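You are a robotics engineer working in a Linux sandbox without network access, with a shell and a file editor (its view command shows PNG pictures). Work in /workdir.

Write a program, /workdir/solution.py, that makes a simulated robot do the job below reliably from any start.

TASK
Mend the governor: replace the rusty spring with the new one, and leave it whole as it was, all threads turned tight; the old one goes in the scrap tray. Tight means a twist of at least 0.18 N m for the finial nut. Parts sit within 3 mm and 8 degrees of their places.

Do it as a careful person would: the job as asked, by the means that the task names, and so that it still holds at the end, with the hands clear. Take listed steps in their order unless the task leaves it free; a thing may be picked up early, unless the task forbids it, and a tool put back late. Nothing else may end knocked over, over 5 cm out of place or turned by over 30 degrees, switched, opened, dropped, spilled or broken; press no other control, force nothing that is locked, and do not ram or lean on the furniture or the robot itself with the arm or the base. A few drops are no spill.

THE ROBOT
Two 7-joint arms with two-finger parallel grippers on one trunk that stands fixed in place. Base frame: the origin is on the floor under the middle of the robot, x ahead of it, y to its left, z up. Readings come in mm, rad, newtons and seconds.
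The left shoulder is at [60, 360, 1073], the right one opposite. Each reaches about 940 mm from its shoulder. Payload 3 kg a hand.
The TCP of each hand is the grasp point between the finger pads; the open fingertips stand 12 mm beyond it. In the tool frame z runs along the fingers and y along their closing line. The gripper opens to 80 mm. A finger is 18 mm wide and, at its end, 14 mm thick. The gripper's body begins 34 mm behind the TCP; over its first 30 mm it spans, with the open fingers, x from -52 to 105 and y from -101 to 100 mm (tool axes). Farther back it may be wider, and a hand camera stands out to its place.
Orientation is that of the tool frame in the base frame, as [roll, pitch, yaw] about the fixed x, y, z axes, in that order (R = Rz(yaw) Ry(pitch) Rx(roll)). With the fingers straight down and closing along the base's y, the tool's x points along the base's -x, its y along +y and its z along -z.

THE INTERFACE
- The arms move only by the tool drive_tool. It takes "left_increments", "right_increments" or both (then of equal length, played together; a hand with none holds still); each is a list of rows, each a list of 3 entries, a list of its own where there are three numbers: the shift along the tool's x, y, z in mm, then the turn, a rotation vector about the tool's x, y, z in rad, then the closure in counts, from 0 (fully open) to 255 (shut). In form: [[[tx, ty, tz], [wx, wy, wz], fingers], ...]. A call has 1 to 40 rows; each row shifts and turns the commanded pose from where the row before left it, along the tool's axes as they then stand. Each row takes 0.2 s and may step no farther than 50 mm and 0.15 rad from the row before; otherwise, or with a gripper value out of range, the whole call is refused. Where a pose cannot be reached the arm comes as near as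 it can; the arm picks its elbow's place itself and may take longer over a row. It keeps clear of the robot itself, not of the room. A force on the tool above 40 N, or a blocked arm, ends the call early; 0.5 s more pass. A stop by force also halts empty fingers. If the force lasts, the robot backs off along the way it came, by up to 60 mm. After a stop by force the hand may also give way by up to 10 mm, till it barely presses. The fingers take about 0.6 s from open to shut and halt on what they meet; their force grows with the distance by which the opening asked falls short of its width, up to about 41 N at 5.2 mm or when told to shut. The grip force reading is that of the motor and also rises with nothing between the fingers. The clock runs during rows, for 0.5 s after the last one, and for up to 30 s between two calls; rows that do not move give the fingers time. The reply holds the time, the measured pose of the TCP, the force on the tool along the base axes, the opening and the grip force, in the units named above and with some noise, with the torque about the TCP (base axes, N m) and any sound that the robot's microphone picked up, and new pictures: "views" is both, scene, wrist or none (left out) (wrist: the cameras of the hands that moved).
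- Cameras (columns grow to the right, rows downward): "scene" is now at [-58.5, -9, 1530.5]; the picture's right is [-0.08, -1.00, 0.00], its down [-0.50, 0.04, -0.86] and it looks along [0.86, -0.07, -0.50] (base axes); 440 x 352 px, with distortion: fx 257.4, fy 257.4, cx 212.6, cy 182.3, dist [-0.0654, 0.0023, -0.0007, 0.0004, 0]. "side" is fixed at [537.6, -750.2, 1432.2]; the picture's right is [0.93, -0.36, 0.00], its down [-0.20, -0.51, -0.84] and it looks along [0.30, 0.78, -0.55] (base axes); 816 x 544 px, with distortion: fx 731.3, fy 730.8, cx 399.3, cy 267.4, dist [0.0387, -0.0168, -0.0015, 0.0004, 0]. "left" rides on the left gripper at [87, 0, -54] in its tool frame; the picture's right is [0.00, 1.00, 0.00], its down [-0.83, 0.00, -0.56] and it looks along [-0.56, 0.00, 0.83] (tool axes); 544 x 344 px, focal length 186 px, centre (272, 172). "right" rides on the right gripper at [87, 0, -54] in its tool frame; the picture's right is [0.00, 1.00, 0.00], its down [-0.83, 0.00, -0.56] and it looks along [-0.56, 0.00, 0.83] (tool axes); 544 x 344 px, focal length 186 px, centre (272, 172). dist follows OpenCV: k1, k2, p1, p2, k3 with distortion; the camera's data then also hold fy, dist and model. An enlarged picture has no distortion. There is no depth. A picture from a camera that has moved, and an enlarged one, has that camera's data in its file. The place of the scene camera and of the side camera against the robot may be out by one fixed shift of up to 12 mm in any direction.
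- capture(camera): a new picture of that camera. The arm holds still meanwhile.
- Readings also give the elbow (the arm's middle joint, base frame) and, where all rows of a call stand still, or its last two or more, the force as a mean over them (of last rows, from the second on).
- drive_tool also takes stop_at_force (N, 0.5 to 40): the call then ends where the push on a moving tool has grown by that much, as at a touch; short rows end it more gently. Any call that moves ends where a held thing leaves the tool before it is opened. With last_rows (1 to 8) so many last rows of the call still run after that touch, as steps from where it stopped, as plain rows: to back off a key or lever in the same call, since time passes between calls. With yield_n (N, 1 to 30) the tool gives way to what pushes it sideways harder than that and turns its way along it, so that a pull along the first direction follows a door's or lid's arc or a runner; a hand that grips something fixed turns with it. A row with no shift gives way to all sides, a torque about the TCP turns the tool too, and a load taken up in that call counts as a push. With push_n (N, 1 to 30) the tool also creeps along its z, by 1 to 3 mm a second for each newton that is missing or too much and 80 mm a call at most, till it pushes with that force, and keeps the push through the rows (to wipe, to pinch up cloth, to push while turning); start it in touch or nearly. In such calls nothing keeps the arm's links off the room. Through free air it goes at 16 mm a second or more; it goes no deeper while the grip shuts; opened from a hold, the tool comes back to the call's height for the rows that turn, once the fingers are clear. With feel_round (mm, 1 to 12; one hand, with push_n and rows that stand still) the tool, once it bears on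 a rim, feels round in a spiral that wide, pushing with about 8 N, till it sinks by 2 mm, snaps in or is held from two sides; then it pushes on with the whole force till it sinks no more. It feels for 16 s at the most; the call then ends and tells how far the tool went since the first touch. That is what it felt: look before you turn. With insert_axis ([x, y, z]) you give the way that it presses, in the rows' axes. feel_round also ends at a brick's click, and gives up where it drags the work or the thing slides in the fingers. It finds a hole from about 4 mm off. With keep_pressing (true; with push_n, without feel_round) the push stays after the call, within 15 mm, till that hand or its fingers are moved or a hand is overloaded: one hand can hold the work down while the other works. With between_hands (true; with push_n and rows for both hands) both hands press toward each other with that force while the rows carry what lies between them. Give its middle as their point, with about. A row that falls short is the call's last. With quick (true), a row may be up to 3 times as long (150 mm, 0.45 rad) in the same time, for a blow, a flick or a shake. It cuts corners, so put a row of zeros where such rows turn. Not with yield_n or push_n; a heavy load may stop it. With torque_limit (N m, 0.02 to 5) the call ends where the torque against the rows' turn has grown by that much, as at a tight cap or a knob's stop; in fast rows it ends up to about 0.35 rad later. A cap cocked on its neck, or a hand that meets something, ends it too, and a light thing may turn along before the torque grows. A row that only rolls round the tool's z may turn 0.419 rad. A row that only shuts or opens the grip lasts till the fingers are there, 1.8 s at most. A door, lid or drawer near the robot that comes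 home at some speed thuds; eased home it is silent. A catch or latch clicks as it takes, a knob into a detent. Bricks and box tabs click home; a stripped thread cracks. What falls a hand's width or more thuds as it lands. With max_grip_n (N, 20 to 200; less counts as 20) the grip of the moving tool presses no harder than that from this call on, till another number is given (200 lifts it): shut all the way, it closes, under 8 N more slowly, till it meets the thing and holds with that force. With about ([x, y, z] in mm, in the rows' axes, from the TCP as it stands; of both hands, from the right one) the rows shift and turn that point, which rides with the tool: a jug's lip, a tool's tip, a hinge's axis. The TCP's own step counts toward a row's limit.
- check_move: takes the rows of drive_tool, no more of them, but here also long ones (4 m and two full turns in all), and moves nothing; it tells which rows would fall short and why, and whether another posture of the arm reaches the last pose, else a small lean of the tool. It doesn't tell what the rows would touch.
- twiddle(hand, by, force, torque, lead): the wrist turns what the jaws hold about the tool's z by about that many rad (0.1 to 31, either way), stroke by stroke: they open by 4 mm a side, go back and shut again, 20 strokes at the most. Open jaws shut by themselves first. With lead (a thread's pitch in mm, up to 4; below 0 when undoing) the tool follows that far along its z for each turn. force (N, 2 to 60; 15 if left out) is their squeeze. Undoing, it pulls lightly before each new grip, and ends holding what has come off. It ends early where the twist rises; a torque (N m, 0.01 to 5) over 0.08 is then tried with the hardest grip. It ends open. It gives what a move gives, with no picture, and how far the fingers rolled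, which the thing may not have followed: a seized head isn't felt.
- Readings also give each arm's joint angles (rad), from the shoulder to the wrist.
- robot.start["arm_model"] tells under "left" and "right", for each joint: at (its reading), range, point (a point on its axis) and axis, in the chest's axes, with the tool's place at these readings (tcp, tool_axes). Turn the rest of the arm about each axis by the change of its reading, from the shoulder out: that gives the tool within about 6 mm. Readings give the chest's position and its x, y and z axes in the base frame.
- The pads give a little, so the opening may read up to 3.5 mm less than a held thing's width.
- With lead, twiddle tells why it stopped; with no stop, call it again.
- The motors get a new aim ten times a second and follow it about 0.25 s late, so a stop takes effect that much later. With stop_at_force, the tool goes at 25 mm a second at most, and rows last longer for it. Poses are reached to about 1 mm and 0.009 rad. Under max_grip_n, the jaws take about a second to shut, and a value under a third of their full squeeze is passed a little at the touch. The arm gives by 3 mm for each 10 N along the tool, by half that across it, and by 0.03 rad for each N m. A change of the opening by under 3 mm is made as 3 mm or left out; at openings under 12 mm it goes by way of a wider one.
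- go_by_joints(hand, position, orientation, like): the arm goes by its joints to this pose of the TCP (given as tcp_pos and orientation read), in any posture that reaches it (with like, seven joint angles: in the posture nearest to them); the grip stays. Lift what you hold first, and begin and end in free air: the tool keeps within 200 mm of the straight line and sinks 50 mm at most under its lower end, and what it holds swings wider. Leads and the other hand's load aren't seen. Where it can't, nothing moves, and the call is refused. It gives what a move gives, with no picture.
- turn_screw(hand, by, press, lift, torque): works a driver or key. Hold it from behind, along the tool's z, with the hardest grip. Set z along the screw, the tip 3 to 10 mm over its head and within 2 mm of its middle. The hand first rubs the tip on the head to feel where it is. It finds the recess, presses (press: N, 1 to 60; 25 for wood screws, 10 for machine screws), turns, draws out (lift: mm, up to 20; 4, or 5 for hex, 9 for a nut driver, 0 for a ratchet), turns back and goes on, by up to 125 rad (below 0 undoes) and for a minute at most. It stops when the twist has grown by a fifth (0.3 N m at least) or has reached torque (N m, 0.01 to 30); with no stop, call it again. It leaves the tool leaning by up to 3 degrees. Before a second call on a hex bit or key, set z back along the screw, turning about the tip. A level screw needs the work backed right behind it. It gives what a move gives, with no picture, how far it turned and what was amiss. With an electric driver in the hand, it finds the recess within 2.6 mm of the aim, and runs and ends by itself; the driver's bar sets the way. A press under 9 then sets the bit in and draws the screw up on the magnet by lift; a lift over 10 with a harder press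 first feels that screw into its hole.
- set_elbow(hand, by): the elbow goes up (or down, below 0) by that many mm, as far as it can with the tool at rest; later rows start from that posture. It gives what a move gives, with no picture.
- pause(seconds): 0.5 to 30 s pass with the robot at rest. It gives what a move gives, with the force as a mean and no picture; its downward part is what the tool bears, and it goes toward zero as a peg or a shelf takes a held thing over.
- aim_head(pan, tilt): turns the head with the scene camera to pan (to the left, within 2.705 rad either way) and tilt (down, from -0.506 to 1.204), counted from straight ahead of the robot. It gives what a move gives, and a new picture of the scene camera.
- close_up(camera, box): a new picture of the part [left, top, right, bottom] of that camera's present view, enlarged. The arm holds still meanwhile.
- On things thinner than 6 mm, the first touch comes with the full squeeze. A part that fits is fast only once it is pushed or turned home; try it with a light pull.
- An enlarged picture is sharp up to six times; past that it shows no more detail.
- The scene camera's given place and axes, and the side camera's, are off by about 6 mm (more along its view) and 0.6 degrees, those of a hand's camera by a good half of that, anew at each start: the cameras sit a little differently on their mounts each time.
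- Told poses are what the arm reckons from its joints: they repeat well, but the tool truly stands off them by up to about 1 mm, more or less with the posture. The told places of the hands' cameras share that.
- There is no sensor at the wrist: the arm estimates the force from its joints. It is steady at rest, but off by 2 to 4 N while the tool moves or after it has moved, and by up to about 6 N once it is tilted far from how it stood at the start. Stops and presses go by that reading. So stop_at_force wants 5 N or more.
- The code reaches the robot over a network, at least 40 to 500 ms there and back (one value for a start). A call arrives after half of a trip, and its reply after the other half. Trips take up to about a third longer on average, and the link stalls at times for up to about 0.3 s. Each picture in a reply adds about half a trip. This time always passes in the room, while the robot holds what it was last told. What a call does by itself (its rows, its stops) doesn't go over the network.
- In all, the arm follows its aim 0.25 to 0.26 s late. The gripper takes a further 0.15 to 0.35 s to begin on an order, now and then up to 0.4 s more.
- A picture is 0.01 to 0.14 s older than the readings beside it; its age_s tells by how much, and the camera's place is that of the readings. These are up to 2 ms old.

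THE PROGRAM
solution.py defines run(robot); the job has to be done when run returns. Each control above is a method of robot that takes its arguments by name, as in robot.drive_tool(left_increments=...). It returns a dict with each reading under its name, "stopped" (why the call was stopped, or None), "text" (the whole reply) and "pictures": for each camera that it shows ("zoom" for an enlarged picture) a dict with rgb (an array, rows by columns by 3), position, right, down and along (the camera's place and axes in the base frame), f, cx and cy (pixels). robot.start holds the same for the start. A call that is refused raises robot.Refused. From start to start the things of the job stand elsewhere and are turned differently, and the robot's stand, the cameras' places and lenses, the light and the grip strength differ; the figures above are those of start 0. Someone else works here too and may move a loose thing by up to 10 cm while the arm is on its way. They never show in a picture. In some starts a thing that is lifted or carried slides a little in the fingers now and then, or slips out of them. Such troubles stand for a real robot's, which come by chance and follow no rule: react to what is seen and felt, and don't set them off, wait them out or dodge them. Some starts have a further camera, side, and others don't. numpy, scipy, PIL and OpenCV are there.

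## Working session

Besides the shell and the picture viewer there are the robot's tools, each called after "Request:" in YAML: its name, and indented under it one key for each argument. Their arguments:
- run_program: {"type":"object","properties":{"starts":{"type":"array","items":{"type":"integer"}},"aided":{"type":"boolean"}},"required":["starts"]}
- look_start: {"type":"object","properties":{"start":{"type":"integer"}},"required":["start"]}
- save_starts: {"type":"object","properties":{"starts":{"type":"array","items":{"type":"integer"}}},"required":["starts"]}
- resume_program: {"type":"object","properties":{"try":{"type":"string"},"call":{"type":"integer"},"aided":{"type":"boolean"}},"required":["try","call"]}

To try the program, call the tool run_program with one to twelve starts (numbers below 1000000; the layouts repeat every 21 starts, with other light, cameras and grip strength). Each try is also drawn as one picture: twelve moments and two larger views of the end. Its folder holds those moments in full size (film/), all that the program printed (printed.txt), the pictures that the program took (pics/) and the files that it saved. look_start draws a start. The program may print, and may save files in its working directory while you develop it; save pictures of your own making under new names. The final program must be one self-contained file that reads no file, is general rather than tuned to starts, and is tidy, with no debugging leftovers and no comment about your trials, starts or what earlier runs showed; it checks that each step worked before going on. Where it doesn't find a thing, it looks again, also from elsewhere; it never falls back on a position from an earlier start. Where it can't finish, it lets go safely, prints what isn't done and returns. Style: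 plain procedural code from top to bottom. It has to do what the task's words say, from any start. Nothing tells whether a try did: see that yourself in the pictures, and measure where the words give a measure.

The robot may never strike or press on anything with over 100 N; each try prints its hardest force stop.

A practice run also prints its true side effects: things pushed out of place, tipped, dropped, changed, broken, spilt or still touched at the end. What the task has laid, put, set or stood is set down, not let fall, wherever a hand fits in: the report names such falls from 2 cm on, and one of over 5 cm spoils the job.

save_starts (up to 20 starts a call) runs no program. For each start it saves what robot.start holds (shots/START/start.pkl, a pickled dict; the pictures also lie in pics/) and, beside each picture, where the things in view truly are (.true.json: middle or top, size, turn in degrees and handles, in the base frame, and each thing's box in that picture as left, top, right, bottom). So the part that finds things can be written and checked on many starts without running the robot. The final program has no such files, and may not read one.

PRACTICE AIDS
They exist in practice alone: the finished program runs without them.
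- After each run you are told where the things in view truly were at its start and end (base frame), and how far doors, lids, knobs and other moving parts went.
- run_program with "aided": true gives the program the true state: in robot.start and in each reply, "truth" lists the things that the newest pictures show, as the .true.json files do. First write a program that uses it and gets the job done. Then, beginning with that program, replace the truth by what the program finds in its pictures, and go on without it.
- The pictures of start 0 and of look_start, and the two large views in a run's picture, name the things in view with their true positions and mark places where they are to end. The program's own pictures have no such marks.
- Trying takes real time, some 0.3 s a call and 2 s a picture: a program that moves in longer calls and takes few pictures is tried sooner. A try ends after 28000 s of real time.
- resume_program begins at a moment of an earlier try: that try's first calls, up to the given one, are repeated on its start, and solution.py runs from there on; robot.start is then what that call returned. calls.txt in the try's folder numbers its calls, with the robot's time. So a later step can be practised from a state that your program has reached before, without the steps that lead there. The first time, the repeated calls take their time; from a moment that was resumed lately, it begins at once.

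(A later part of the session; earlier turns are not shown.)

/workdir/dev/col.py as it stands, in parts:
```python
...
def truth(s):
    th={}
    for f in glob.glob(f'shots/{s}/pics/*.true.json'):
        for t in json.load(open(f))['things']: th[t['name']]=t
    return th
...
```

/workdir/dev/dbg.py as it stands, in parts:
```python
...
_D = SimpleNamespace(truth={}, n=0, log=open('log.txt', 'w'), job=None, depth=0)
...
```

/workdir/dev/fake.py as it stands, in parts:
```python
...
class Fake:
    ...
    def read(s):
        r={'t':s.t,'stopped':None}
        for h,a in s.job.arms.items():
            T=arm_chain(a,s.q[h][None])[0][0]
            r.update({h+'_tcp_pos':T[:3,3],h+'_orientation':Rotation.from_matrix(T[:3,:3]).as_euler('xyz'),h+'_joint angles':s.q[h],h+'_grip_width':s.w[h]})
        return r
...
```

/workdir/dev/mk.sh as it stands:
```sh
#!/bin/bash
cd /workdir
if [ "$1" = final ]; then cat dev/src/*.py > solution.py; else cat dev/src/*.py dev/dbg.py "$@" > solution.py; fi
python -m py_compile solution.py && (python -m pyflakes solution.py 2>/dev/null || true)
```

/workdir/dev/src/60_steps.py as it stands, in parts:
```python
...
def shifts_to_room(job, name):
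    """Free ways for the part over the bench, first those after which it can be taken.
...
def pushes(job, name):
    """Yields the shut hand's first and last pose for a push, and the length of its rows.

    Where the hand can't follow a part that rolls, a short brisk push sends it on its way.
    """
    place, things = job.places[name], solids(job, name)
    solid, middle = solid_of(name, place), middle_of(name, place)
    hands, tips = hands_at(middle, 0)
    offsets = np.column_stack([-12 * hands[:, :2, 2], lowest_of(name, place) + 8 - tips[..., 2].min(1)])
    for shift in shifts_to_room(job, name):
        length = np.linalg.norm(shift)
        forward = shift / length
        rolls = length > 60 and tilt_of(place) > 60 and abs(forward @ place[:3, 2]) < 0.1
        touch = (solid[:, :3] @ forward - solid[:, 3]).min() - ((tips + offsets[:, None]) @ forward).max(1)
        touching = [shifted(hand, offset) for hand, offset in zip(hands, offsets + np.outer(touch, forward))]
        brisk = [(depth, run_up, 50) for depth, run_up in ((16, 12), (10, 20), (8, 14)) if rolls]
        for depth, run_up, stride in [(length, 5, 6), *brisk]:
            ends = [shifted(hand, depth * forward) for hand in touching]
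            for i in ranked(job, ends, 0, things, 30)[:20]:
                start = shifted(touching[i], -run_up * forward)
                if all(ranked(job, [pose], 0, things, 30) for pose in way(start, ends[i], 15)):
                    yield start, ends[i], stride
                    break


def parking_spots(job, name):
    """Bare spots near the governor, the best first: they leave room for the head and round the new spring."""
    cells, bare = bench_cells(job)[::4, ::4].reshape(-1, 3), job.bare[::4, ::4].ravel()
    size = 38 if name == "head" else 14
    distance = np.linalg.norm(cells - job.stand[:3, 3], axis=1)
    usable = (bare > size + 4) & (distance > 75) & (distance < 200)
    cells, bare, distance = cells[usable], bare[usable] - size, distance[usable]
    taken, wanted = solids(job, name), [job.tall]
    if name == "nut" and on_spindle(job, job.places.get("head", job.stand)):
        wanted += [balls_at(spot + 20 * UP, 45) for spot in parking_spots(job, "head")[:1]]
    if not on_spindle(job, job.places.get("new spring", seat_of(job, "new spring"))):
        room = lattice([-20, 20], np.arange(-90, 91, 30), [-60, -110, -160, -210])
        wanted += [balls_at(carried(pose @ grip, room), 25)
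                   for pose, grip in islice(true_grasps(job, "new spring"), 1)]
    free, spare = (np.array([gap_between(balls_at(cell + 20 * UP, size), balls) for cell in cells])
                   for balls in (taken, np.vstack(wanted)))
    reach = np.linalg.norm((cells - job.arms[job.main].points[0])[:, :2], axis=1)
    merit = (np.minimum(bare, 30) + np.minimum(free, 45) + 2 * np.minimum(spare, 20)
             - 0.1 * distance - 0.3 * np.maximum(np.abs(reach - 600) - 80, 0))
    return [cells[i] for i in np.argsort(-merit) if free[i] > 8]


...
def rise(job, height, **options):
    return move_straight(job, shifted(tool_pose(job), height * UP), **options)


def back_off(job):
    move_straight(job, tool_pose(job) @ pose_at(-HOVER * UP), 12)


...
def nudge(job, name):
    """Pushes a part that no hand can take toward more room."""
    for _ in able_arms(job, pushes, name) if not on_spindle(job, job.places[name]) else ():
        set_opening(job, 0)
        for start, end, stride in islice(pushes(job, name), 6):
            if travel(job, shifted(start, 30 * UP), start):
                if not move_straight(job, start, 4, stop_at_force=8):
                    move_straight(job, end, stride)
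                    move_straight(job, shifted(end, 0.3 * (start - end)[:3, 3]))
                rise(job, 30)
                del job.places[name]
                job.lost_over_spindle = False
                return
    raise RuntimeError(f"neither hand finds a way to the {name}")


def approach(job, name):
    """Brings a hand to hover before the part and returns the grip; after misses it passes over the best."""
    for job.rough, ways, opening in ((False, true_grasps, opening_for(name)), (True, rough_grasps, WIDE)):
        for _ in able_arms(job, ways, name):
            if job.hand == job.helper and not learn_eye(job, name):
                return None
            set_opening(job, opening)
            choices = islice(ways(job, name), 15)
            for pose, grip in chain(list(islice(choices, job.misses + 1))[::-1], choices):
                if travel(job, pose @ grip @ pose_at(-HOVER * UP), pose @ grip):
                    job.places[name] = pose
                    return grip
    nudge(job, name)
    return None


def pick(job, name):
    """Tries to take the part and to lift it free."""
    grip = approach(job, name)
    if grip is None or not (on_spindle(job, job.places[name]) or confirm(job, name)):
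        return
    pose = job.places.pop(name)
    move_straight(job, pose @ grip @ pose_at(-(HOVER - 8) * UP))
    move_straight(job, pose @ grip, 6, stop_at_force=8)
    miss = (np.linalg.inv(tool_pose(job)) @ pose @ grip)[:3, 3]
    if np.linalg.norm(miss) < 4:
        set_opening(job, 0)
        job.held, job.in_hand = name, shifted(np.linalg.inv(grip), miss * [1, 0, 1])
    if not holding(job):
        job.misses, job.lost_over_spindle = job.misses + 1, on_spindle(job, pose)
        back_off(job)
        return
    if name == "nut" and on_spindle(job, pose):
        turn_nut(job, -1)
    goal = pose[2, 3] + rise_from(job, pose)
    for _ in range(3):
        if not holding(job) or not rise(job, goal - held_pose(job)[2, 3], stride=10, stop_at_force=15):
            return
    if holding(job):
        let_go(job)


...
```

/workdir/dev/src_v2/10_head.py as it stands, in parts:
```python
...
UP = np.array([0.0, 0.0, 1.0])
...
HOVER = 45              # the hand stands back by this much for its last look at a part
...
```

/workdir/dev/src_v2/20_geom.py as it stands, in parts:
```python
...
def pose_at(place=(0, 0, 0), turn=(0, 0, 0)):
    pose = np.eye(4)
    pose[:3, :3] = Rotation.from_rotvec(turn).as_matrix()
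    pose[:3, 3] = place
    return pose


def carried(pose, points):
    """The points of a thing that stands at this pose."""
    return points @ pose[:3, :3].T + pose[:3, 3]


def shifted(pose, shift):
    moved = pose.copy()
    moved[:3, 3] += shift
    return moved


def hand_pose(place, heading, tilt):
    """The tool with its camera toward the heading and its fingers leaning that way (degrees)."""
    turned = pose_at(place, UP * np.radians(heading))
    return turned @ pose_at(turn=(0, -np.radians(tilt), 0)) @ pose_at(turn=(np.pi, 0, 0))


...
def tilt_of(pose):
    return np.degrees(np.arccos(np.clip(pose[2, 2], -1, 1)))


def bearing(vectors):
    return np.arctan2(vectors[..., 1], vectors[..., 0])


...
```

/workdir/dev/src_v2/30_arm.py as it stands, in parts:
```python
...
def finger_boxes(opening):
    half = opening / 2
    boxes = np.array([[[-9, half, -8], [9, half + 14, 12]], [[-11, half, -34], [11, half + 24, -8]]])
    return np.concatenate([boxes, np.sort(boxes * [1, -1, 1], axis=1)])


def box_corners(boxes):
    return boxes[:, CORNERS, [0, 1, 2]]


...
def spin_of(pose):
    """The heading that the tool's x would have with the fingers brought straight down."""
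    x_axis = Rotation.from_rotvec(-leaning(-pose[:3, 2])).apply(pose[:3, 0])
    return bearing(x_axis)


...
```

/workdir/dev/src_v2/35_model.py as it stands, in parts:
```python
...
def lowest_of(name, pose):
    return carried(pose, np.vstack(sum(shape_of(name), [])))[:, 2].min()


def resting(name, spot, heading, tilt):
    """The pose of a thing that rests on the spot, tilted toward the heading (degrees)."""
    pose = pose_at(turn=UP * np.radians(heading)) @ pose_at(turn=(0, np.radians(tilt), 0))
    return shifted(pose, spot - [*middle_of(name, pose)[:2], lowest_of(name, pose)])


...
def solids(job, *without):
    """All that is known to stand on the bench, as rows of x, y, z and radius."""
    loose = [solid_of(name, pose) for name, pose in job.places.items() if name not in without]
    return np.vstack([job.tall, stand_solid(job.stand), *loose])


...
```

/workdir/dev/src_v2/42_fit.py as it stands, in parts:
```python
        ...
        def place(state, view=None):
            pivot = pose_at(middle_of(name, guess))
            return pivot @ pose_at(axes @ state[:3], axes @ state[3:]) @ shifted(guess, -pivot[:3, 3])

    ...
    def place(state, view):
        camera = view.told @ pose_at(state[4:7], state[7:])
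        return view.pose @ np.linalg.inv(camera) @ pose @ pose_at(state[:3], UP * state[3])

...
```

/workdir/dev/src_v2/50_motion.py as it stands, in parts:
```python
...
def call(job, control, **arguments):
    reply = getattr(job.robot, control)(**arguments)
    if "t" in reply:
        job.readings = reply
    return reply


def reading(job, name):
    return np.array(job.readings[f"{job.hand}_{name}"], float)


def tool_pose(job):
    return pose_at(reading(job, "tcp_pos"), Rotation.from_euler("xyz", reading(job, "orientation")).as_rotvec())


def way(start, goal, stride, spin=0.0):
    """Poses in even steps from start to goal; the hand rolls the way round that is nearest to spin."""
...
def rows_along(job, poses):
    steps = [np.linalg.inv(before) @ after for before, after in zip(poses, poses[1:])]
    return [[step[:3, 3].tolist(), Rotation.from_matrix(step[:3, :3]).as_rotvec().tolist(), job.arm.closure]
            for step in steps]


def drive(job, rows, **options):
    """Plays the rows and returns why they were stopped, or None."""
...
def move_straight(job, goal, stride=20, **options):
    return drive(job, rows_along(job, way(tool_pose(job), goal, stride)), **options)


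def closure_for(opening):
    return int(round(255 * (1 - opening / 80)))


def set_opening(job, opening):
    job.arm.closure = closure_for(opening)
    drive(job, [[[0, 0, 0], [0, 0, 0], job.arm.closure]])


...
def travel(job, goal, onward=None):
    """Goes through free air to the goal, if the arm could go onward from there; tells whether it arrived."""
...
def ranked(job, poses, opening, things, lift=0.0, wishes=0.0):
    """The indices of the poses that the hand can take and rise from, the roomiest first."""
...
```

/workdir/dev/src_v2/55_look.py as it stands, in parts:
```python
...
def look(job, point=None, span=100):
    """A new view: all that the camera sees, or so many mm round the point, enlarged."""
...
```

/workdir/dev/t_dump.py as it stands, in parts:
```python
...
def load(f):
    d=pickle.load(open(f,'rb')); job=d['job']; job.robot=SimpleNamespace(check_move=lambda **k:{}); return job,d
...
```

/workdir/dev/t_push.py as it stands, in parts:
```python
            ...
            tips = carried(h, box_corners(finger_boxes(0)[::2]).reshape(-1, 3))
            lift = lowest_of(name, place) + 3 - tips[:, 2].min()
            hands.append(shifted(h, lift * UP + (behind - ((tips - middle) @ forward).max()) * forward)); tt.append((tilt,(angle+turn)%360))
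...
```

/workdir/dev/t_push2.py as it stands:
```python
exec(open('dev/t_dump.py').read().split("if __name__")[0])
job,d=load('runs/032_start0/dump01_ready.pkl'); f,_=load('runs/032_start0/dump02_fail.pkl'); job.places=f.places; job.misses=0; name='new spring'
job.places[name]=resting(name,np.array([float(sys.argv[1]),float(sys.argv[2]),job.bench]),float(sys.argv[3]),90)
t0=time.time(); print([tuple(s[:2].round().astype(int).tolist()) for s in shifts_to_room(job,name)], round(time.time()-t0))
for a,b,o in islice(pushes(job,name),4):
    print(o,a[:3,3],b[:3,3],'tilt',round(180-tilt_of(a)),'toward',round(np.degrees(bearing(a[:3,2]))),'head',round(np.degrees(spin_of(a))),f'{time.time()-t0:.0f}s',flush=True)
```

```bash
cd /workdir; cat > dev/x_flick.py <<'E'


def run(robot):
    job = _pickle.load(open('/workdir/runs/032_start0/dump01_ready.pkl', 'rb'))['job']
    later = _pickle.load(open('/workdir/runs/032_start0/dump02_fail.pkl', 'rb'))['job']
    job.places = {**later.places, 'new spring': job.places['new spring']}
    job.robot, job.readings, job.misses = robot, robot.start, 0
    job.arm.closure = closure_for(float(reading(job, 'grip_width')))
    set_opening(job, 0)
    turn = pose_at(turn=np.radians(26) * np.array([np.sin(np.radians(-30)), -np.cos(np.radians(-30)), 0])) @ hand_pose((0, 0, 0), 90, 0)
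    low = carried(turn, box_corners(finger_boxes(0)[::2]).reshape(-1, 3))[:, 2].min()
    poses = [shifted(turn, (X, y, 740 + h - low)) for y, h in PATH]
    print(travel(job, shifted(poses[0], 30 * UP)), poses[0][:3, 2])
    move_straight(job, poses[0], 4)
    print(tool_pose(job)[:3, 3], poses[0][:3, 3], job.readings['t'])
    drive(job, rows_along(job, poses), **OPT)
    print(tool_pose(job)[:3, 3], poses[-1][:3, 3], job.readings['t'], reading(job, 'joint angles'))
    rise(job, 30)
    call(job, 'pause', seconds=3); look(job)
    print(_D.truth.get('spring', {}).get('centre'))
E
(echo "X=861; PATH=[(-94,2),(-116,13)]; OPT={}"; cat dev/x_flick.py) > /tmp/x.py; dev/mk.sh /tmp/x.py
```

```text
(no output)
```

Request:
resume_program:
  try: "032_start0"
  call: 156
  aided: true

```text
start 0: the program ran to its end; ended at 616 s after 11 calls; force stops 0; side effects: none; picture: runs/034_start0/film.png
truly, at the start (base frame, mm): spring middle [866.0, -128.0, 751.0], turned -88.0 degrees; governor sleeve middle [800.0, -155.0, 850.0], turned -90.0 degrees; three-ball governor head middle [805.0, -155.0, 886.0], turned -90.0 degrees; finial nut middle [800.0, -155.0, 925.0], turned -90.0 degrees; rusty spring middle [800.0, -155.0, 826.0], turned -90.0 degrees; scrap tray top [735.0, -5.0, 744.0], turned -90.0 degrees; pressure gauge middle [650.0, 114.0, 749.0], turned -82.0 degrees; brown card box right front ear middle [680.0, 202.0, 741.0], turned to -0.0 degrees (shut 90.0, open 0.0); brown card box inner wall middle [633.0, 315.0, 741.0], turned to 0.0 degrees (shut 90.0, open 0.0)
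truly, at the end (base frame, mm): spring middle [884.0, -214.0, 751.0], turned 101.0 degrees; governor sleeve middle [638.0, -245.0, 750.0], turned -110.0 degrees; three-ball governor head middle [672.0, -149.0, 766.0], turned -80.0 degrees; finial nut middle [710.0, -235.0, 753.0], turned -151.0 degrees; rusty spring middle [730.0, -12.0, 758.0], turned -138.0 degrees; scrap tray top [735.0, -5.0, 744.0], turned -90.0 degrees; scrap tray middle [735.0, -5.0, 752.0], turned -90.0 degrees; leaflet middle [1067.0, -163.0, 873.0], turned -89.0 degrees; peg board middle [765.0, -310.0, 750.0], turned -90.0 degrees; red handwheel middle [825.0, 110.0, 749.0], turned -90.0 degrees; bronze injector middle [904.0, 114.0, 749.0], turned -78.0 degrees; steam whistle middle [741.0, 114.0, 749.0], turned -100.0 degrees; pressure gauge middle [650.0, 114.0, 749.0], turned -82.0 degrees; brown card box right back ear middle [858.0, 202.0, 741.0], turned to 0.0 degrees (shut 90.0, open 0.0); brown card box right side middle [770.0, 202.0, 741.0], turned to 0.0 degrees (shut 90.0, open 0.0); brown card box right lid wing middle [944.0, 212.0, 741.0], turned to 0.0 degrees (shut 90.0, open 0.0)
truly, parts that move: brown card box right front ear turns from 90 (shut) to 0 (open) degrees: -0 at the start, -0 to -0 on the way, -0 at the end; brown card box inner wall turns from 90 (shut) to 0 (open) degrees: 0 at the start, 0 to 0 on the way, 0 at the end; brown card box right side turns from 90 (shut) to 0 (open) degrees: 0 at the start, 0 to 0 on the way, 0 at the end; brown card box right back ear turns from 90 (shut) to 0 (open) degrees: 0 at the start, 0 to 0 on the way, 0 at the end; brown card box wall top turns from 90 (shut) to 0 (open) degrees: -0 at the start, -0 to -0 on the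 way, -0 at the end; brown card box front wall turns from 90 (shut) to 0 (open) degrees: -0 at the start, -0 to -0 on the way, -0 at the end; brown card box right lid wing turns from 90 (shut) to 0 (open) degrees: 0 at the start, 0 to 0 on the way, 0 at the end
True [ 0.4 -0.2 -0.9]
[861.2 -94.2 759.3] [861.  -94.  760.1] 608.1
[ 861.6 -114.7  771.1] [ 861.  -116.   771.1] 610.0 [ 0.6  1.4 -0.5  0.8  0.2  0.8  2. ]
[884.0, -214.0, 751.0]
```

```bash
cd /workdir; python3 - <<'E'
p='dev/src/60_steps.py'; s=open(p).read()
a=s.index("        brisk = [(depth, run_up"); b=s.index("def parking_spots(job, name):")
s=s[:a]+'''        brisk = [(forward + UP / 2, depth, 50) for depth in (16, 11, 8) if rolls]
        for line, depth, stride in [(forward, length, 6), *brisk]:
            for i in ranked(job, [shifted(hand, depth * line) for hand in touching], 0, things, 30)[:20]:
                start, end = shifted(touching[i], -10 * line), shifted(touching[i], depth * line)
                if all(ranked(job, [pose], 0, things, 30) for pose in way(start, end, 15)):
                    yield start, end, stride
                    break


'''+s[b:]
s=s.replace("a short brisk push sends it on its way.","a short, brisk, rising stroke sets it rolling.")
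s=s.replace("""                    move_straight(job, end, stride)
                    move_straight(job, shifted(end, 0.3 * (start - end)[:3, 3]))
                rise(job, 30)
""","""                    move_straight(job, end, stride)
                move_straight(job, shifted(tool_pose(job), 30 * UP + 0.2 * (start - end)[:3, 3]))
""")
open(p,'w').write(s)
E
dev/mk.sh /tmp/x_l0.py; python3 dev/t_push2.py 884 -214 11 > /tmp/a.txt & python3 dev/t_push2.py 866.5 -128 2; wait; cat /tmp/a.txt
```

```text
[(-3, 90), (-2, 55), (3, -90), (30, 1), (2, -55), (1, -30), (1, -15), (15, 1), (-15, -1), (-1, 30), (-1, 15), (55, 2)] 21
50 [860.91 -95.67 760.76] [ 861.64 -116.66  771.26] tilt 26 toward -30 head 90 83s
50 [860.91 -95.67 760.76] [ 861.54 -113.66  769.76] tilt 26 toward -30 head 90 88s
[(17, -88), (10, -54), (6, -29), (3, -15), (-15, -3), (-88, -17), (-3, 15), (-29, -6), (15, 3), (29, 6), (-6, 29), (54, 10)] 18
6 [ 886.62 -248.61  764.65] [ 881.85 -224.07  764.65] tilt 20 toward 0 head -60 94s
6 [ 844.21 -225.78  765.6 ] [ 868.75 -221.01  765.6 ] tilt 26 toward 60 head -75 105s
6 [ 844.21 -225.78  765.6 ] [ 883.47 -218.15  765.6 ] tilt 26 toward 60 head -75 110s
6 [ 888.04 -250.02  763.35] [ 880.41 -210.75  763.35] tilt 14 toward 10 head -45 115s
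```

Request:
resume_program:
  try: "032_start0"
  call: 156
  aided: true

```text
start 0: the program ran to its end; ended at 703 s after 28 calls; force stops 0; side effects: none; picture: runs/035_start0/film.png
truly, at the start (base frame, mm): spring middle [866.0, -128.0, 751.0], turned -88.0 degrees; governor sleeve middle [800.0, -155.0, 850.0], turned -90.0 degrees; three-ball governor head middle [805.0, -155.0, 886.0], turned -90.0 degrees; finial nut middle [800.0, -155.0, 925.0], turned -90.0 degrees; rusty spring middle [800.0, -155.0, 826.0], turned -90.0 degrees; scrap tray top [735.0, -5.0, 744.0], turned -90.0 degrees; pressure gauge middle [650.0, 114.0, 749.0], turned -82.0 degrees; brown card box right front ear middle [680.0, 202.0, 741.0], turned to -0.0 degrees (shut 90.0, open 0.0); brown card box inner wall middle [633.0, 315.0, 741.0], turned to 0.0 degrees (shut 90.0, open 0.0)
truly, at the end (base frame, mm): spring middle [869.0, -139.0, 751.0], turned 106.0 degrees; governor sleeve middle [638.0, -245.0, 750.0], turned -110.0 degrees; three-ball governor head middle [672.0, -149.0, 766.0], turned -80.0 degrees; finial nut middle [710.0, -235.0, 753.0], turned -151.0 degrees; rusty spring middle [730.0, -12.0, 758.0], turned -138.0 degrees; scrap tray top [735.0, -5.0, 744.0], turned -90.0 degrees; peg board middle [765.0, -310.0, 750.0], turned -90.0 degrees; scrap tray middle [735.0, -5.0, 752.0], turned -90.0 degrees; steam whistle middle [741.0, 114.0, 749.0], turned -100.0 degrees; pressure gauge middle [650.0, 114.0, 749.0], turned -82.0 degrees; leaflet middle [1067.0, -163.0, 873.0], turned -89.0 degrees; red handwheel middle [825.0, 110.0, 749.0], turned -90.0 degrees; bronze injector middle [904.0, 114.0, 749.0], turned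 -78.0 degrees; brown card box right side middle [770.0, 202.0, 741.0], turned to 0.0 degrees (shut 90.0, open 0.0); brown card box right front ear middle [680.0, 202.0, 741.0], turned to -0.0 degrees (shut 90.0, open 0.0); brown card box right back ear middle [858.0, 202.0, 741.0], turned to 0.0 degrees (shut 90.0, open 0.0)
truly, parts that move: brown card box right front ear turns from 90 (shut) to 0 (open) degrees: -0 at the start, -0 to -0 on the way, -0 at the end; brown card box inner wall turns from 90 (shut) to 0 (open) degrees: 0 at the start, 0 to 0 on the way, 0 at the end; brown card box right side turns from 90 (shut) to 0 (open) degrees: 0 at the start, 0 to 0 on the way, 0 at the end; brown card box right back ear turns from 90 (shut) to 0 (open) degrees: 0 at the start, 0 to 0 on the way, 0 at the end; brown card box wall top turns from 90 (shut) to 0 (open) degrees: -0 at the start, -0 to -0 on the way, -0 at the end; brown card box front wall turns from 90 (shut) to 0 (open) degrees: -0 at the start, -0 to -0 on the way, -0 at the end; brown card box right lid wing turns from 90 (shut) to 0 (open) degrees: 0 at the start, 0 to 0 on the way, 0 at the end
neither hand finds a way to the new spring
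```

```bash
cd /workdir; (echo "X=862; PATH=[(-97,2.5),(-117,20.5)]; OPT={}"; cat dev/x_flick.py) > /tmp/x.py; dev/mk.sh /tmp/x.py
```

```text
(no output)
```

Request:
resume_program:
  try: "032_start0"
  call: 156
  aided: true

```text
start 0: the program ran to its end; ended at 616 s after 11 calls; force stops 0; side effects: none; picture: runs/036_start0/film.png
truly, at the start (base frame, mm): spring middle [866.0, -128.0, 751.0], turned -88.0 degrees; governor sleeve middle [800.0, -155.0, 850.0], turned -90.0 degrees; three-ball governor head middle [805.0, -155.0, 886.0], turned -90.0 degrees; finial nut middle [800.0, -155.0, 925.0], turned -90.0 degrees; rusty spring middle [800.0, -155.0, 826.0], turned -90.0 degrees; scrap tray top [735.0, -5.0, 744.0], turned -90.0 degrees; pressure gauge middle [650.0, 114.0, 749.0], turned -82.0 degrees; brown card box right front ear middle [680.0, 202.0, 741.0], turned to -0.0 degrees (shut 90.0, open 0.0); brown card box inner wall middle [633.0, 315.0, 741.0], turned to 0.0 degrees (shut 90.0, open 0.0)
truly, at the end (base frame, mm): spring middle [875.0, -250.0, 751.0], turned -86.0 degrees; governor sleeve middle [638.0, -245.0, 750.0], turned -110.0 degrees; three-ball governor head middle [672.0, -149.0, 766.0], turned -80.0 degrees; finial nut middle [710.0, -235.0, 753.0], turned -151.0 degrees; rusty spring middle [730.0, -12.0, 758.0], turned -138.0 degrees; scrap tray top [735.0, -5.0, 744.0], turned -90.0 degrees; scrap tray middle [735.0, -5.0, 752.0], turned -90.0 degrees; leaflet middle [1067.0, -163.0, 873.0], turned -89.0 degrees; peg board middle [765.0, -310.0, 750.0], turned -90.0 degrees; red handwheel middle [825.0, 110.0, 749.0], turned -90.0 degrees; bronze injector middle [904.0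, 114.0, 749.0], turned -78.0 degrees; steam whistle middle [741.0, 114.0, 749.0], turned -100.0 degrees; pressure gauge middle [650.0, 114.0, 749.0], turned -82.0 degrees; brown card box right back ear middle [858.0, 202.0, 741.0], turned to 0.0 degrees (shut 90.0, open 0.0); brown card box right side middle [770.0, 202.0, 741.0], turned to 0.0 degrees (shut 90.0, open 0.0); brown card box right lid wing middle [944.0, 212.0, 741.0], turned to 0.0 degrees (shut 90.0, open 0.0)
truly, parts that move: brown card box right front ear turns from 90 (shut) to 0 (open) degrees: -0 at the start, -0 to -0 on the way, -0 at the end; brown card box inner wall turns from 90 (shut) to 0 (open) degrees: 0 at the start, 0 to 0 on the way, 0 at the end; brown card box right side turns from 90 (shut) to 0 (open) degrees: 0 at the start, 0 to 0 on the way, 0 at the end; brown card box right back ear turns from 90 (shut) to 0 (open) degrees: 0 at the start, 0 to 0 on the way, 0 at the end; brown card box wall top turns from 90 (shut) to 0 (open) degrees: -0 at the start, -0 to -0 on the way, -0 at the end; brown card box right lid wing turns from 90 (shut) to 0 (open) degrees: 0 at the start, 0 to 0 on the way, 0 at the end
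True [ 0.4 -0.2 -0.9]
[862.1 -96.7 760. ] [862.  -97.  760.6] 608.3
[ 861.8 -117.   778.1] [ 862.  -117.   778.6] 609.5 [ 0.6  1.3 -0.5  0.8  0.1  0.7  2. ]
[875.0, -250.0, 751.0]
```

```bash
cd /workdir; python3 - <<'E'
p='dev/src/60_steps.py'; s=open(p).read()
a=s.index("    offsets = np.column_stack([-12 * hands"); b=s.index("def parking_spots(job, name):")
s=s[:a]+'''    offsets = np.column_stack([-12 * hands[:, :2, 2], lowest_of(name, place) + 3.5 - tips[..., 2].min(1)])
    for shift in shifts_to_room(job, name):
        length = np.linalg.norm(shift)
        forward = shift / length
        behind = (solid[:, :3] @ forward - solid[:, 3]).min() - 8 - ((tips + offsets[:, None]) @ forward).max(1)
        starts = [shifted(hand, offset) for hand, offset in zip(hands, offsets + np.outer(behind, forward))]
        strokes = [((8 + length) * forward, 6)]
        rolls = tilt_of(place) > 60 and abs(forward @ place[:3, 2]) < 0.1
        if rolls and length > 60 and np.linalg.norm(middle + 2 * shift - job.stand[:3, 3]) < 210:
            strokes += [(run * (forward + 0.9 * UP), 50) for run in (19, 16)]
        for stroke, stride in strokes:
            for i in ranked(job, [shifted(start, stroke) for start in starts], 0, things, 30)[:20]:
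                end = shifted(starts[i], stroke)
                if all(ranked(job, [pose], 0, things, 30) for pose in way(starts[i], end, 15)):
                    yield starts[i], end, stride
                    break


'''+s[b:]
s=s.replace("30 * UP + 0.2 * (start - end)[:3, 3]))","30 * UP + 0.1 * (start - end)[:3, 3]))")
open(p,'w').write(s)
E
dev/mk.sh /tmp/x_l0.py; python3 dev/t_push2.py 865.5 -129 0 > /tmp/a.txt & python3 dev/t_push2.py 867.5 -128 3; wait; cat /tmp/a.txt; grep "new spring found" runs/032_start0/log.txt | head -3 | cut -c1-150
```

```text
[(-5, 90), (-3, 55), (5, -90), (30, 2), (3, -55), (2, -30), (1, -15), (15, 1), (-15, -1), (-2, 30), (-1, 15), (55, 3)] 19
50 [861.5  -97.8  761.26] [ 862.49 -116.78  778.36] tilt 26 toward -30 head 90 54s
50 [861.5  -97.8  761.26] [ 862.34 -113.78  775.66] tilt 26 toward -30 head 90 59s
[(0, 90), (0, 55), (0, -90), (30, 0), (0, -55), (0, -30), (0, -15), (15, 0), (55, 0), (0, 30), (0, 15)] 19
50 [860.94 -98.18 761.26] [ 860.94 -117.18  778.36] tilt 26 toward -30 head 90 54s
50 [860.94 -98.18 761.26] [ 860.94 -114.18  775.66] tilt 26 toward -30 head 90 60s
  66.0 # 46      fit4 new spring found 0.85 mid [ 866.8 -128.8  750.6] tilt 90.0 moved [ 0.2 -0.4 -4.6] | err [ 0.8 -0.8 -0.4] true tilt 90 yaw -88.0
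  66.0 # 46      fit5 new spring found 0.86 mid [ 866.8 -128.9  750.5] tilt 90.0 moved [ 0.1 -0.   0. ] | err [ 0.8 -0.9 -0.5] true tilt 90 yaw -88.0
  66.0 # 46      fit6 new spring found 0.85 mid [ 866.8 -128.8  750.7] tilt 90.6 moved [-0.  0.  0.] | err [ 0.8 -0.8 -0.3] true tilt 90 yaw -88.0
```

```bash
cd /workdir; cat > dev/t_push5.py <<'E'
exec(open('dev/t_dump.py').read().split("if __name__")[0])
name='new spring'
def shifts_to_room(job,name):
    a=bearing(job.places[name][:3,2])-np.pi/2; return [90*np.array([np.cos(a),np.sin(a),0])]
for seed in eval(sys.argv[1]):
    job,d=load('runs/032_start0/dump01_ready.pkl'); f,_=load('runs/032_start0/dump02_fail.pkl'); job.places=f.places; job.misses=0
    rng=np.random.default_rng(seed); e=rng.uniform(-1,1,3)*[2.5,1.5,2]; r=rng.uniform(-1,1,3)*[1,1,0.7]
    job.stand=shifted(job.stand,np.array([800,-155,740])+e-job.stand[:3,3]); job.bench=job.stand[2,3]
    job.places[name]=resting(name,np.array([866,-128,740])+e+r,2+rng.normal()*1.5,90)
    print(e.round(1),r.round(1),[(round((b-a)[1,3]),round(180-tilt_of(a)),round(np.degrees(bearing(a[:3,2]))),round(np.degrees(spin_of(a)))) for a,b,o in islice(pushes(job,name),1)],flush=True)
E
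python3 dev/t_push5.py "range(8)" > /tmp/a.txt & python3 dev/t_push5.py "range(8,16)"; wait; cat /tmp/a.txt
```

```text
[-0.9  1.5 -0.7] [ 0.6  0.7 -0.2] [(-19, 26, -30, 90)]
[ 1.9 -0.6  0.4] [0.6 0.4 0.6] [(-19, 26, -30, 90)]
[ 2.3 -0.9  1.3] [-0.7  0.  -0.5] [(-19, 26, -30, 90)]
[-1.9 -0.   0.4] [-0.9 -0.7  0.6] [(-16, 26, -30, 90)]
[-1.2  1.3 -1.2] [-0.6 -0.3 -0.4] [(-19, 26, -30, 90)]
[1.8 1.1 1.2] [-0.5 -0.8  0.6] [(-16, 26, -30, 90)]
[ 1.7 -0.4  0.8] [0.7 0.3 0.1] [(-19, 26, -30, 90)]
[ 1.   0.9 -0.6] [-0.9  0.1 -0.5] [(-19, 26, -30, 90)]
[ 0.7 -0.7 -1.8] [-1.   0.6  0.6] [(-19, 26, -30, 90)]
[ 0.1  1.4 -1.4] [ 0.9 -0.4 -0.1] [(-16, 26, -30, 90)]
[-1.2 -0.6  1.3] [-0.8  0.2  0.3] [(-19, 26, -30, 90)]
[-2.1 -0.8  1.2] [ 0.2 -0.8 -0.1] [(-19, 26, -30, 90)]
[2.2 0.  1.9] [-0.8  0.2 -0.2] [(-19, 26, -30, 90)]
[1.5 0.9 0.1] [-0.4 -0.9 -0.2] [(-16, 26, -30, 90)]
[ 0.2 -0.5 -0.5] [-0.3  1.   0.2] [(-19, 26, -30, 90)]
[0.6 1.2 1.1] [-0.5 -0.4  0.5] [(-19, 26, -30, 90)]
```

Request:
resume_program:
  try: "032_start0"
  call: 156
  aided: true

```text
start 0: the program ran to its end; ended at 928 s after 84 calls; force stops 0; side effects: none; picture: runs/037_start0/film.png
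truly, at the start (base frame, mm): spring middle [866.0, -128.0, 751.0], turned -88.0 degrees; governor sleeve middle [800.0, -155.0, 850.0], turned -90.0 degrees; three-ball governor head middle [805.0, -155.0, 886.0], turned -90.0 degrees; finial nut middle [800.0, -155.0, 925.0], turned -90.0 degrees; rusty spring middle [800.0, -155.0, 826.0], turned -90.0 degrees; scrap tray top [735.0, -5.0, 744.0], turned -90.0 degrees; pressure gauge middle [650.0, 114.0, 749.0], turned -82.0 degrees; brown card box right front ear middle [680.0, 202.0, 741.0], turned to -0.0 degrees (shut 90.0, open 0.0); brown card box inner wall middle [633.0, 315.0, 741.0], turned to 0.0 degrees (shut 90.0, open 0.0)
truly, at the end (base frame, mm): spring middle [869.0, -189.0, 751.0], turned -70.0 degrees; governor sleeve middle [638.0, -245.0, 750.0], turned -110.0 degrees; three-ball governor head middle [672.0, -149.0, 766.0], turned -80.0 degrees; finial nut middle [710.0, -235.0, 753.0], turned -151.0 degrees; rusty spring middle [730.0, -12.0, 758.0], turned -138.0 degrees; scrap tray top [735.0, -5.0, 744.0], turned -90.0 degrees; peg board middle [765.0, -310.0, 750.0], turned -90.0 degrees; scrap tray middle [735.0, -5.0, 752.0], turned -90.0 degrees; leaflet middle [1067.0, -163.0, 873.0], turned -89.0 degrees; red handwheel middle [825.0, 110.0, 749.0], turned -90.0 degrees; steam whistle middle [741.0, 114.0, 749.0], turned -100.0 degrees; bronze injector middle [904.0, 114.0, 749.0], turned -78.0 degrees; pressure gauge middle [650.0, 114.0, 749.0], turned -82.0 degrees; brown card box right side middle [770.0, 202.0, 741.0], turned to 0.0 degrees (shut 90.0, open 0.0); brown card box right back ear middle [858.0, 202.0, 741.0], turned to 0.0 degrees (shut 90.0, open 0.0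)
truly, parts that move: brown card box right front ear turns from 90 (shut) to 0 (open) degrees: -0 at the start, -0 to -0 on the way, -0 at the end; brown card box inner wall turns from 90 (shut) to 0 (open) degrees: 0 at the start, 0 to 0 on the way, 0 at the end; brown card box right side turns from 90 (shut) to 0 (open) degrees: 0 at the start, 0 to 0 on the way, 0 at the end; brown card box right back ear turns from 90 (shut) to 0 (open) degrees: 0 at the start, 0 to 0 on the way, 0 at the end; brown card box wall top turns from 90 (shut) to 0 (open) degrees: -0 at the start, -0 to -0 on the way, -0 at the end; brown card box front wall turns from 90 (shut) to 0 (open) degrees: -0 at the start, -0 to -0 on the way, -0 at the end; brown card box right lid wing turns from 90 (shut) to 0 (open) degrees: 0 at the start, 0 to 0 on the way, 0 at the end
neither hand finds a way to the new spring
```

```bash
cd /workdir; cut -c1-200 runs/037_start0/log.txt | grep -v "tilt 90.0 moved"; python3 dev/t_push2.py 869 -189 20
```

```text
 590.6 #  0  bring new spring spindle
 590.6 #  0    pick new spring
 590.6 #  0      nudge new spring
 654.0 #  2          > set_elbow {'hand': 'right', 'by': 25.25142387675669} tcp [669.  -44.  843.3] w 0.0 F [ 0.8  0.4 -2.2] |  [ 318.  -280.1 1255.9]
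 670.8 #  9      = pick held None tcp [ 861.9 -112.7  802.8] tilt 26 head 90 q [ 0.59  1.28 -0.47  0.89  0.1   0.75  2.01] w 0.0 cpu 96.1
 670.8 #  9    find new spring
 702.4 # 28        fit3 new spring found 0.97 mid [ 866.8 -129.3  749.6] tilt 89.1 moved [-0.   0.   0.1] | err [ 0.8 -0.3 -1.4] true tilt 90 yaw -87.0
 702.4 # 28    pick new spring
 702.4 # 28      nudge new spring
 776.1 # 36      = pick held None tcp [ 861.5 -114.4  803.3] tilt 26 head 90 q [ 0.65  1.32 -0.6   0.89  0.26  0.76  1.94] w 0.0 cpu 84.2
 776.1 # 36    find new spring
 810.5 # 56        fit6 new spring found 0.84 mid [ 873.  -201.7  750.3] tilt 87.6 moved [-0. -0. -0.] | err [ 0.  -0.7 -0.7] true tilt 90 yaw 95.0
 810.5 # 56    pick new spring
 814.7 # 57        travel failed to [ 860.  -204.   803.1] dump 1 tcp [ 804.6 -214.8  844.6] tilt 0 head 60 q [ 0.63  1.08 -0.7   1.18  0.68  1.1   2.  ] w 44.1
 814.7 # 57        travel failed to [ 856.6 -208.3  802.7] dump 2 tcp [ 804.6 -214.8  844.6] tilt 0 head 60 q [ 0.63  1.08 -0.7   1.18  0.68  1.1   2.  ] w 44.1
 814.7 # 57      nudge new spring
 895.4 # 65      = pick held None tcp [ 872.8 -215.5  787.6] tilt 14 head -60 q [ 0.15  1.26  0.01  0.81  0.2   0.89 -2.06] w 0.0 cpu 134.9
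 895.4 # 65    find new spring
 926.9 # 84        fit9 new spring found 0.82 mid [ 869.6 -189.2  748.9] tilt 92.5 moved [ 0.2  0.1 -0.2] | err [ 0.6 -0.2 -2.1] true tilt 90 yaw -70.0
 926.9 # 84    pick new spring
 926.9 # 84      nudge new spring
[(31, -85), (19, -52), (10, -28), (5, -14), (-14, -5), (28, 10), (14, 5), (-5, 14), (52, 19), (-10, 28)] 20
6 [ 878.3  -221.91  758.39] [ 870.44 -200.3   758.39] tilt 14 toward 50 head -45 82s
```

```bash
cd /workdir; python3 dev/t_dump.py runs/037_start0/dump01_travel.pkl | cut -c1-200; python3 dev/t_dump.py runs/037_start0/dump02_travel.pkl | cut -c1-200
```

```text
[ 804.6 -214.8  844.6] [ 860.01 -204.    803.15] [ 0.63  1.08 -0.7   1.18  0.68  1.1   2.  ]
(array([[ 0.17,  1.11,  0.04,  1.08, -0.05,  0.7 ,  0.48]]), array([0.53]))
level 845 leg 2 4/16 room 0.52 q [ 0.59  1.08 -0.63  1.17  0.64  1.02  1.56] [('hand', np.float64(2.1))]
level 870 leg 4 4/4 room 0.51 q [ 0.44  1.16 -0.4   1.06  0.5   0.75  0.25] [('arm', np.float64(-2.9))]
level 900 leg 4 5/5 room 0.51 q [ 0.44  1.16 -0.41  1.06  0.5   0.76  0.24] [('arm', np.float64(-3.0))]
level 930 leg 4 7/7 room 0.51 q [ 0.44  1.16 -0.41  1.06  0.51  0.76  0.24] [('arm', np.float64(-3.0))]
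level 960 leg 4 8/8 room 0.51 q [ 0.44  1.16 -0.41  1.06  0.51  0.76  0.24] [('arm', np.float64(-3.0))]
level 990 leg 4 10/10 room 0.51 q [ 0.41  1.15 -0.36  1.07  0.44  0.74  0.27] [('arm', np.float64(-2.4))]
level 1020 leg 4 7/7 room 0.51 q [ 0.41  1.15 -0.35  1.07  0.44  0.74  0.27] [('arm', np.float64(-2.4))]
level 1050 leg 4 8/8 room 0.51 q [ 0.41  1.15 -0.35  1.07  0.43  0.74  0.27] [('arm', np.float64(-2.4))]
level 1080 leg 0 7/7 room -1.00 q [ 0.57  0.9  -0.79  0.87  0.58  1.55  2.08] []
level 845 leg 1 1/6 room 0.11 q [ 0.68  1.03 -0.72  1.3   0.71  1.06  1.96] [('hand', np.float64(5.3))]
level 870 leg 1 3/6 room 0.16 q [ 0.79  0.91 -0.78  1.5   0.71  1.03  1.92] [('hand', np.float64(-0.4))]
level 900 leg 4 5/5 room 0.51 q [ 0.45  1.16 -0.41  1.06  0.51  0.76  0.24] [('arm', np.float64(-3.0))]
level 930 leg 4 7/7 room 0.51 q [ 0.45  1.16 -0.42  1.06  0.52  0.76  0.24] [('arm', np.float64(-3.1))]
level 960 leg 4 8/8 room 0.51 q [ 0.44  1.16 -0.4   1.06  0.5   0.75  0.25] [('arm', np.float64(-2.9))]
level 990 leg 4 10/10 room 0.51 q [ 0.44  1.16 -0.41  1.06  0.51  0.76  0.24] [('arm', np.float64(-3.0))]
level 1020 leg 4 7/7 room 0.51 q [ 0.45  1.16 -0.42  1.06  0.52  0.76  0.24] [('arm', np.float64(-3.1))]
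level 1050 leg 4 8/8 room 0.51 q [ 0.45  1.17 -0.43  1.06  0.53  0.76  0.23] [('arm', np.float64(-3.2))]
level 1080 leg 0 7/7 room -1.00 q [ 0.57  0.9  -0.79  0.87  0.58  1.55  2.08] []
[ 804.6 -214.8  844.6] [ 856.56 -208.29  802.68] [ 0.63  1.08 -0.7   1.18  0.68  1.1   2.  ]
(array([[0.15, 1.1 , 0.05, 1.1 , 0.06, 0.71, 0.12]]), array([0.54]))
level 845 leg 2 3/18 room 0.42 q [ 0.59  1.07 -0.64  1.17  0.66  1.05  1.65] [('hand', np.float64(5.1))]
level 870 leg 4 3/4 room 0.54 q [ 0.38  1.1  -0.33  1.1   0.51  0.79 -0.07] [('hand', np.float64(-4.0))]
level 900 leg 4 4/5 room 0.54 q [ 0.39  1.1  -0.33  1.1   0.52  0.79 -0.07] [('hand', np.float64(-3.4))]
level 930 leg 4 6/7 room 0.54 q [ 0.39  1.1  -0.34  1.1   0.52  0.79 -0.07] [('hand', np.float64(-3.7))]
level 960 leg 4 7/8 room 0.54 q [ 0.39  1.1  -0.34  1.1   0.53  0.79 -0.08] [('hand', np.float64(-3.4))]
level 990 leg 4 9/10 room 0.55 q [ 0.36  1.09 -0.29  1.1   0.46  0.78 -0.05] [('hand', np.float64(-3.6))]
level 1020 leg 4 7/7 room 0.53 q [ 0.35  1.13 -0.28  1.08  0.47  0.76 -0.05] [('hand', np.float64(-7.0))]
level 1050 leg 4 8/8 room 0.53 q [ 0.35  1.13 -0.28  1.08  0.47  0.76 -0.05] [('hand', np.float64(-7.0))]
level 1080 leg 0 7/7 room -1.00 q [ 0.57  0.9  -0.79  0.87  0.58  1.55  2.08] []
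level 845 leg 1 1/6 room 0.11 q [ 0.68  1.03 -0.72  1.3   0.71  1.06  1.96] [('hand', np.float64(5.3))]
level 870 leg 1 3/6 room 0.16 q [ 0.79  0.91 -0.78  1.5   0.71  1.03  1.92] [('hand', np.float64(-0.4))]
level 900 leg 4 4/5 room 0.54 q [ 0.4   1.1  -0.35  1.1   0.54  0.79 -0.08] [('hand', np.float64(-3.4))]
level 930 leg 4 6/7 room 0.54 q [ 0.4   1.11 -0.36  1.1   0.55  0.8  -0.08] [('hand', np.float64(-3.7))]
level 960 leg 4 7/8 room 0.54 q [ 0.39  1.1  -0.35  1.1   0.53  0.79 -0.08] [('hand', np.float64(-3.4))]
level 990 leg 4 9/10 room 0.54 q [ 0.4   1.1  -0.36  1.1   0.55  0.8  -0.08] [('hand', np.float64(-3.6))]
level 1020 leg 4 7/7 room 0.52 q [ 0.4   1.14 -0.37  1.07  0.57  0.78 -0.09] [('hand', np.float64(-7.0))]
level 1050 leg 4 8/8 room 0.52 q [ 0.41  1.15 -0.38  1.07  0.58  0.78 -0.1 ] [('hand', np.float64(-7.0))]
level 1080 leg 0 7/7 room -1.00 q [ 0.57  0.9  -0.79  0.87  0.58  1.55  2.08] []
```

```bash
cd /workdir; python3 - <<'E'
p='dev/src/60_steps.py'; s=open(p).read()
s=s.replace("solid[:, 3]).min() - 8 - ((tips","solid[:, 3]).min() - 6 - ((tips")
s=s.replace("strokes = [((8 + length) * forward, 6)]","strokes = [((6 + length) * forward, 6)]")
s=s.replace("[(run * (forward + 0.9 * UP), 50) for run in (19, 16)]","[(run * (forward + 0.75 * UP), 50) for run in (19, 17, 15)]")
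s=s.replace("lowest_of(name, place) + 3.5 - tips","lowest_of(name, place) + 3 - tips")
s=s.replace('''def back_off(job):
    move_straight(job, tool_pose(job) @ pose_at(-HOVER * UP), 12)
''','''def hover_for(job, hand):
    """Where the hand waits before and after this pose: back along its fingers or, for lack of room, above it."""
    back = hand @ pose_at(-HOVER * UP)
    return back if ranked(job, [back], float(reading(job, "grip_width")), solids(job), 1) else shifted(hand, HOVER * UP)


def back_off(job):
    move_straight(job, hover_for(job, tool_pose(job)), 12)
''')
s=s.replace("if travel(job, pose @ grip @ pose_at(-HOVER * UP), pose @ grip):","if travel(job, hover_for(job, pose @ grip), pose @ grip):")
s=s.replace("""    pose = job.places.pop(name)
    move_straight(job, pose @ grip @ pose_at(-(HOVER - 8) * UP))
""","""    move_straight(job, hover_for(job, job.places[name] @ grip))
    pose = job.places.pop(name)
""")
open(p,'w').write(s)
E
dev/mk.sh /tmp/x_l0.py; python3 dev/t_push5.py "range(4)" > /tmp/a.txt & python3 dev/t_push2.py 869 -189 20; wait; cat /tmp/a.txt
```

```text
[(31, -85), (19, -52), (10, -28), (5, -14), (-14, -5), (28, 10), (14, 5), (-5, 14), (52, 19), (-10, 28)] 22
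6 [ 877.62 -220.03  757.89] [ 870.44 -200.3   757.89] tilt 14 toward 50 head -45 91s
[ 0.7 -0.7 -1.8] [-1.   0.6  0.6] [(-17, 26, -30, 90)]
[ 0.1  1.4 -1.4] [ 0.9 -0.4 -0.1] [(-15, 26, -30, 90)]
[-1.2 -0.6  1.3] [-0.8  0.2  0.3] [(-17, 26, -30, 90)]
[-2.1 -0.8  1.2] [ 0.2 -0.8 -0.1] [(-17, 26, -30, 90)]
```

Request:
resume_program:
  try: "032_start0"
  call: 156
  aided: true

```text
start 0: the program ran to its end; ended at 703 s after 28 calls; force stops 0; side effects: none; picture: runs/038_start0/film.png
truly, at the start (base frame, mm): spring middle [866.0, -128.0, 751.0], turned -88.0 degrees; governor sleeve middle [800.0, -155.0, 850.0], turned -90.0 degrees; three-ball governor head middle [805.0, -155.0, 886.0], turned -90.0 degrees; finial nut middle [800.0, -155.0, 925.0], turned -90.0 degrees; rusty spring middle [800.0, -155.0, 826.0], turned -90.0 degrees; scrap tray top [735.0, -5.0, 744.0], turned -90.0 degrees; pressure gauge middle [650.0, 114.0, 749.0], turned -82.0 degrees; brown card box right front ear middle [680.0, 202.0, 741.0], turned to -0.0 degrees (shut 90.0, open 0.0); brown card box inner wall middle [633.0, 315.0, 741.0], turned to 0.0 degrees (shut 90.0, open 0.0)
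truly, at the end (base frame, mm): spring middle [868.0, -145.0, 751.0], turned 94.0 degrees; governor sleeve middle [638.0, -245.0, 750.0], turned -110.0 degrees; three-ball governor head middle [672.0, -149.0, 766.0], turned -80.0 degrees; finial nut middle [710.0, -235.0, 753.0], turned -151.0 degrees; rusty spring middle [730.0, -12.0, 758.0], turned -138.0 degrees; scrap tray top [735.0, -5.0, 744.0], turned -90.0 degrees; peg board middle [765.0, -310.0, 750.0], turned -90.0 degrees; scrap tray middle [735.0, -5.0, 752.0], turned -90.0 degrees; steam whistle middle [741.0, 114.0, 749.0], turned -100.0 degrees; pressure gauge middle [650.0, 114.0, 749.0], turned -82.0 degrees; leaflet middle [1067.0, -163.0, 873.0], turned -89.0 degrees; red handwheel middle [825.0, 110.0, 749.0], turned -90.0 degrees; bronze injector middle [904.0, 114.0, 749.0], turned -78.0 degrees; brown card box right front ear middle [680.0, 202.0, 741.0], turned to -0.0 degrees (shut 90.0, open 0.0); brown card box right side middle [770.0, 202.0, 741.0], turned to 0.0 degrees (shut 90.0, open 0.0); brown card box right back ear middle [858.0, 202.0, 741.0], turned to 0.0 degrees (shut 90.0, open 0.0)
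truly, parts that move: brown card box right front ear turns from 90 (shut) to 0 (open) degrees: -0 at the start, -0 to -0 on the way, -0 at the end; brown card box inner wall turns from 90 (shut) to 0 (open) degrees: 0 at the start, 0 to 0 on the way, 0 at the end; brown card box right side turns from 90 (shut) to 0 (open) degrees: 0 at the start, 0 to 0 on the way, 0 at the end; brown card box right back ear turns from 90 (shut) to 0 (open) degrees: 0 at the start, 0 to 0 on the way, 0 at the end; brown card box wall top turns from 90 (shut) to 0 (open) degrees: -0 at the start, -0 to -0 on the way, -0 at the end; brown card box front wall turns from 90 (shut) to 0 (open) degrees: -0 at the start, -0 to -0 on the way, -0 at the end; brown card box right lid wing turns from 90 (shut) to 0 (open) degrees: 0 at the start, 0 to 0 on the way, 0 at the end
neither hand finds a way to the new spring
```

```bash
cd /workdir; (echo "X=861; PATH=[(-103.5,2),(-117.5,19)]; OPT={}"; cat dev/x_flick.py) > /tmp/x.py; dev/mk.sh /tmp/x.py
```

```text
(no output)
```

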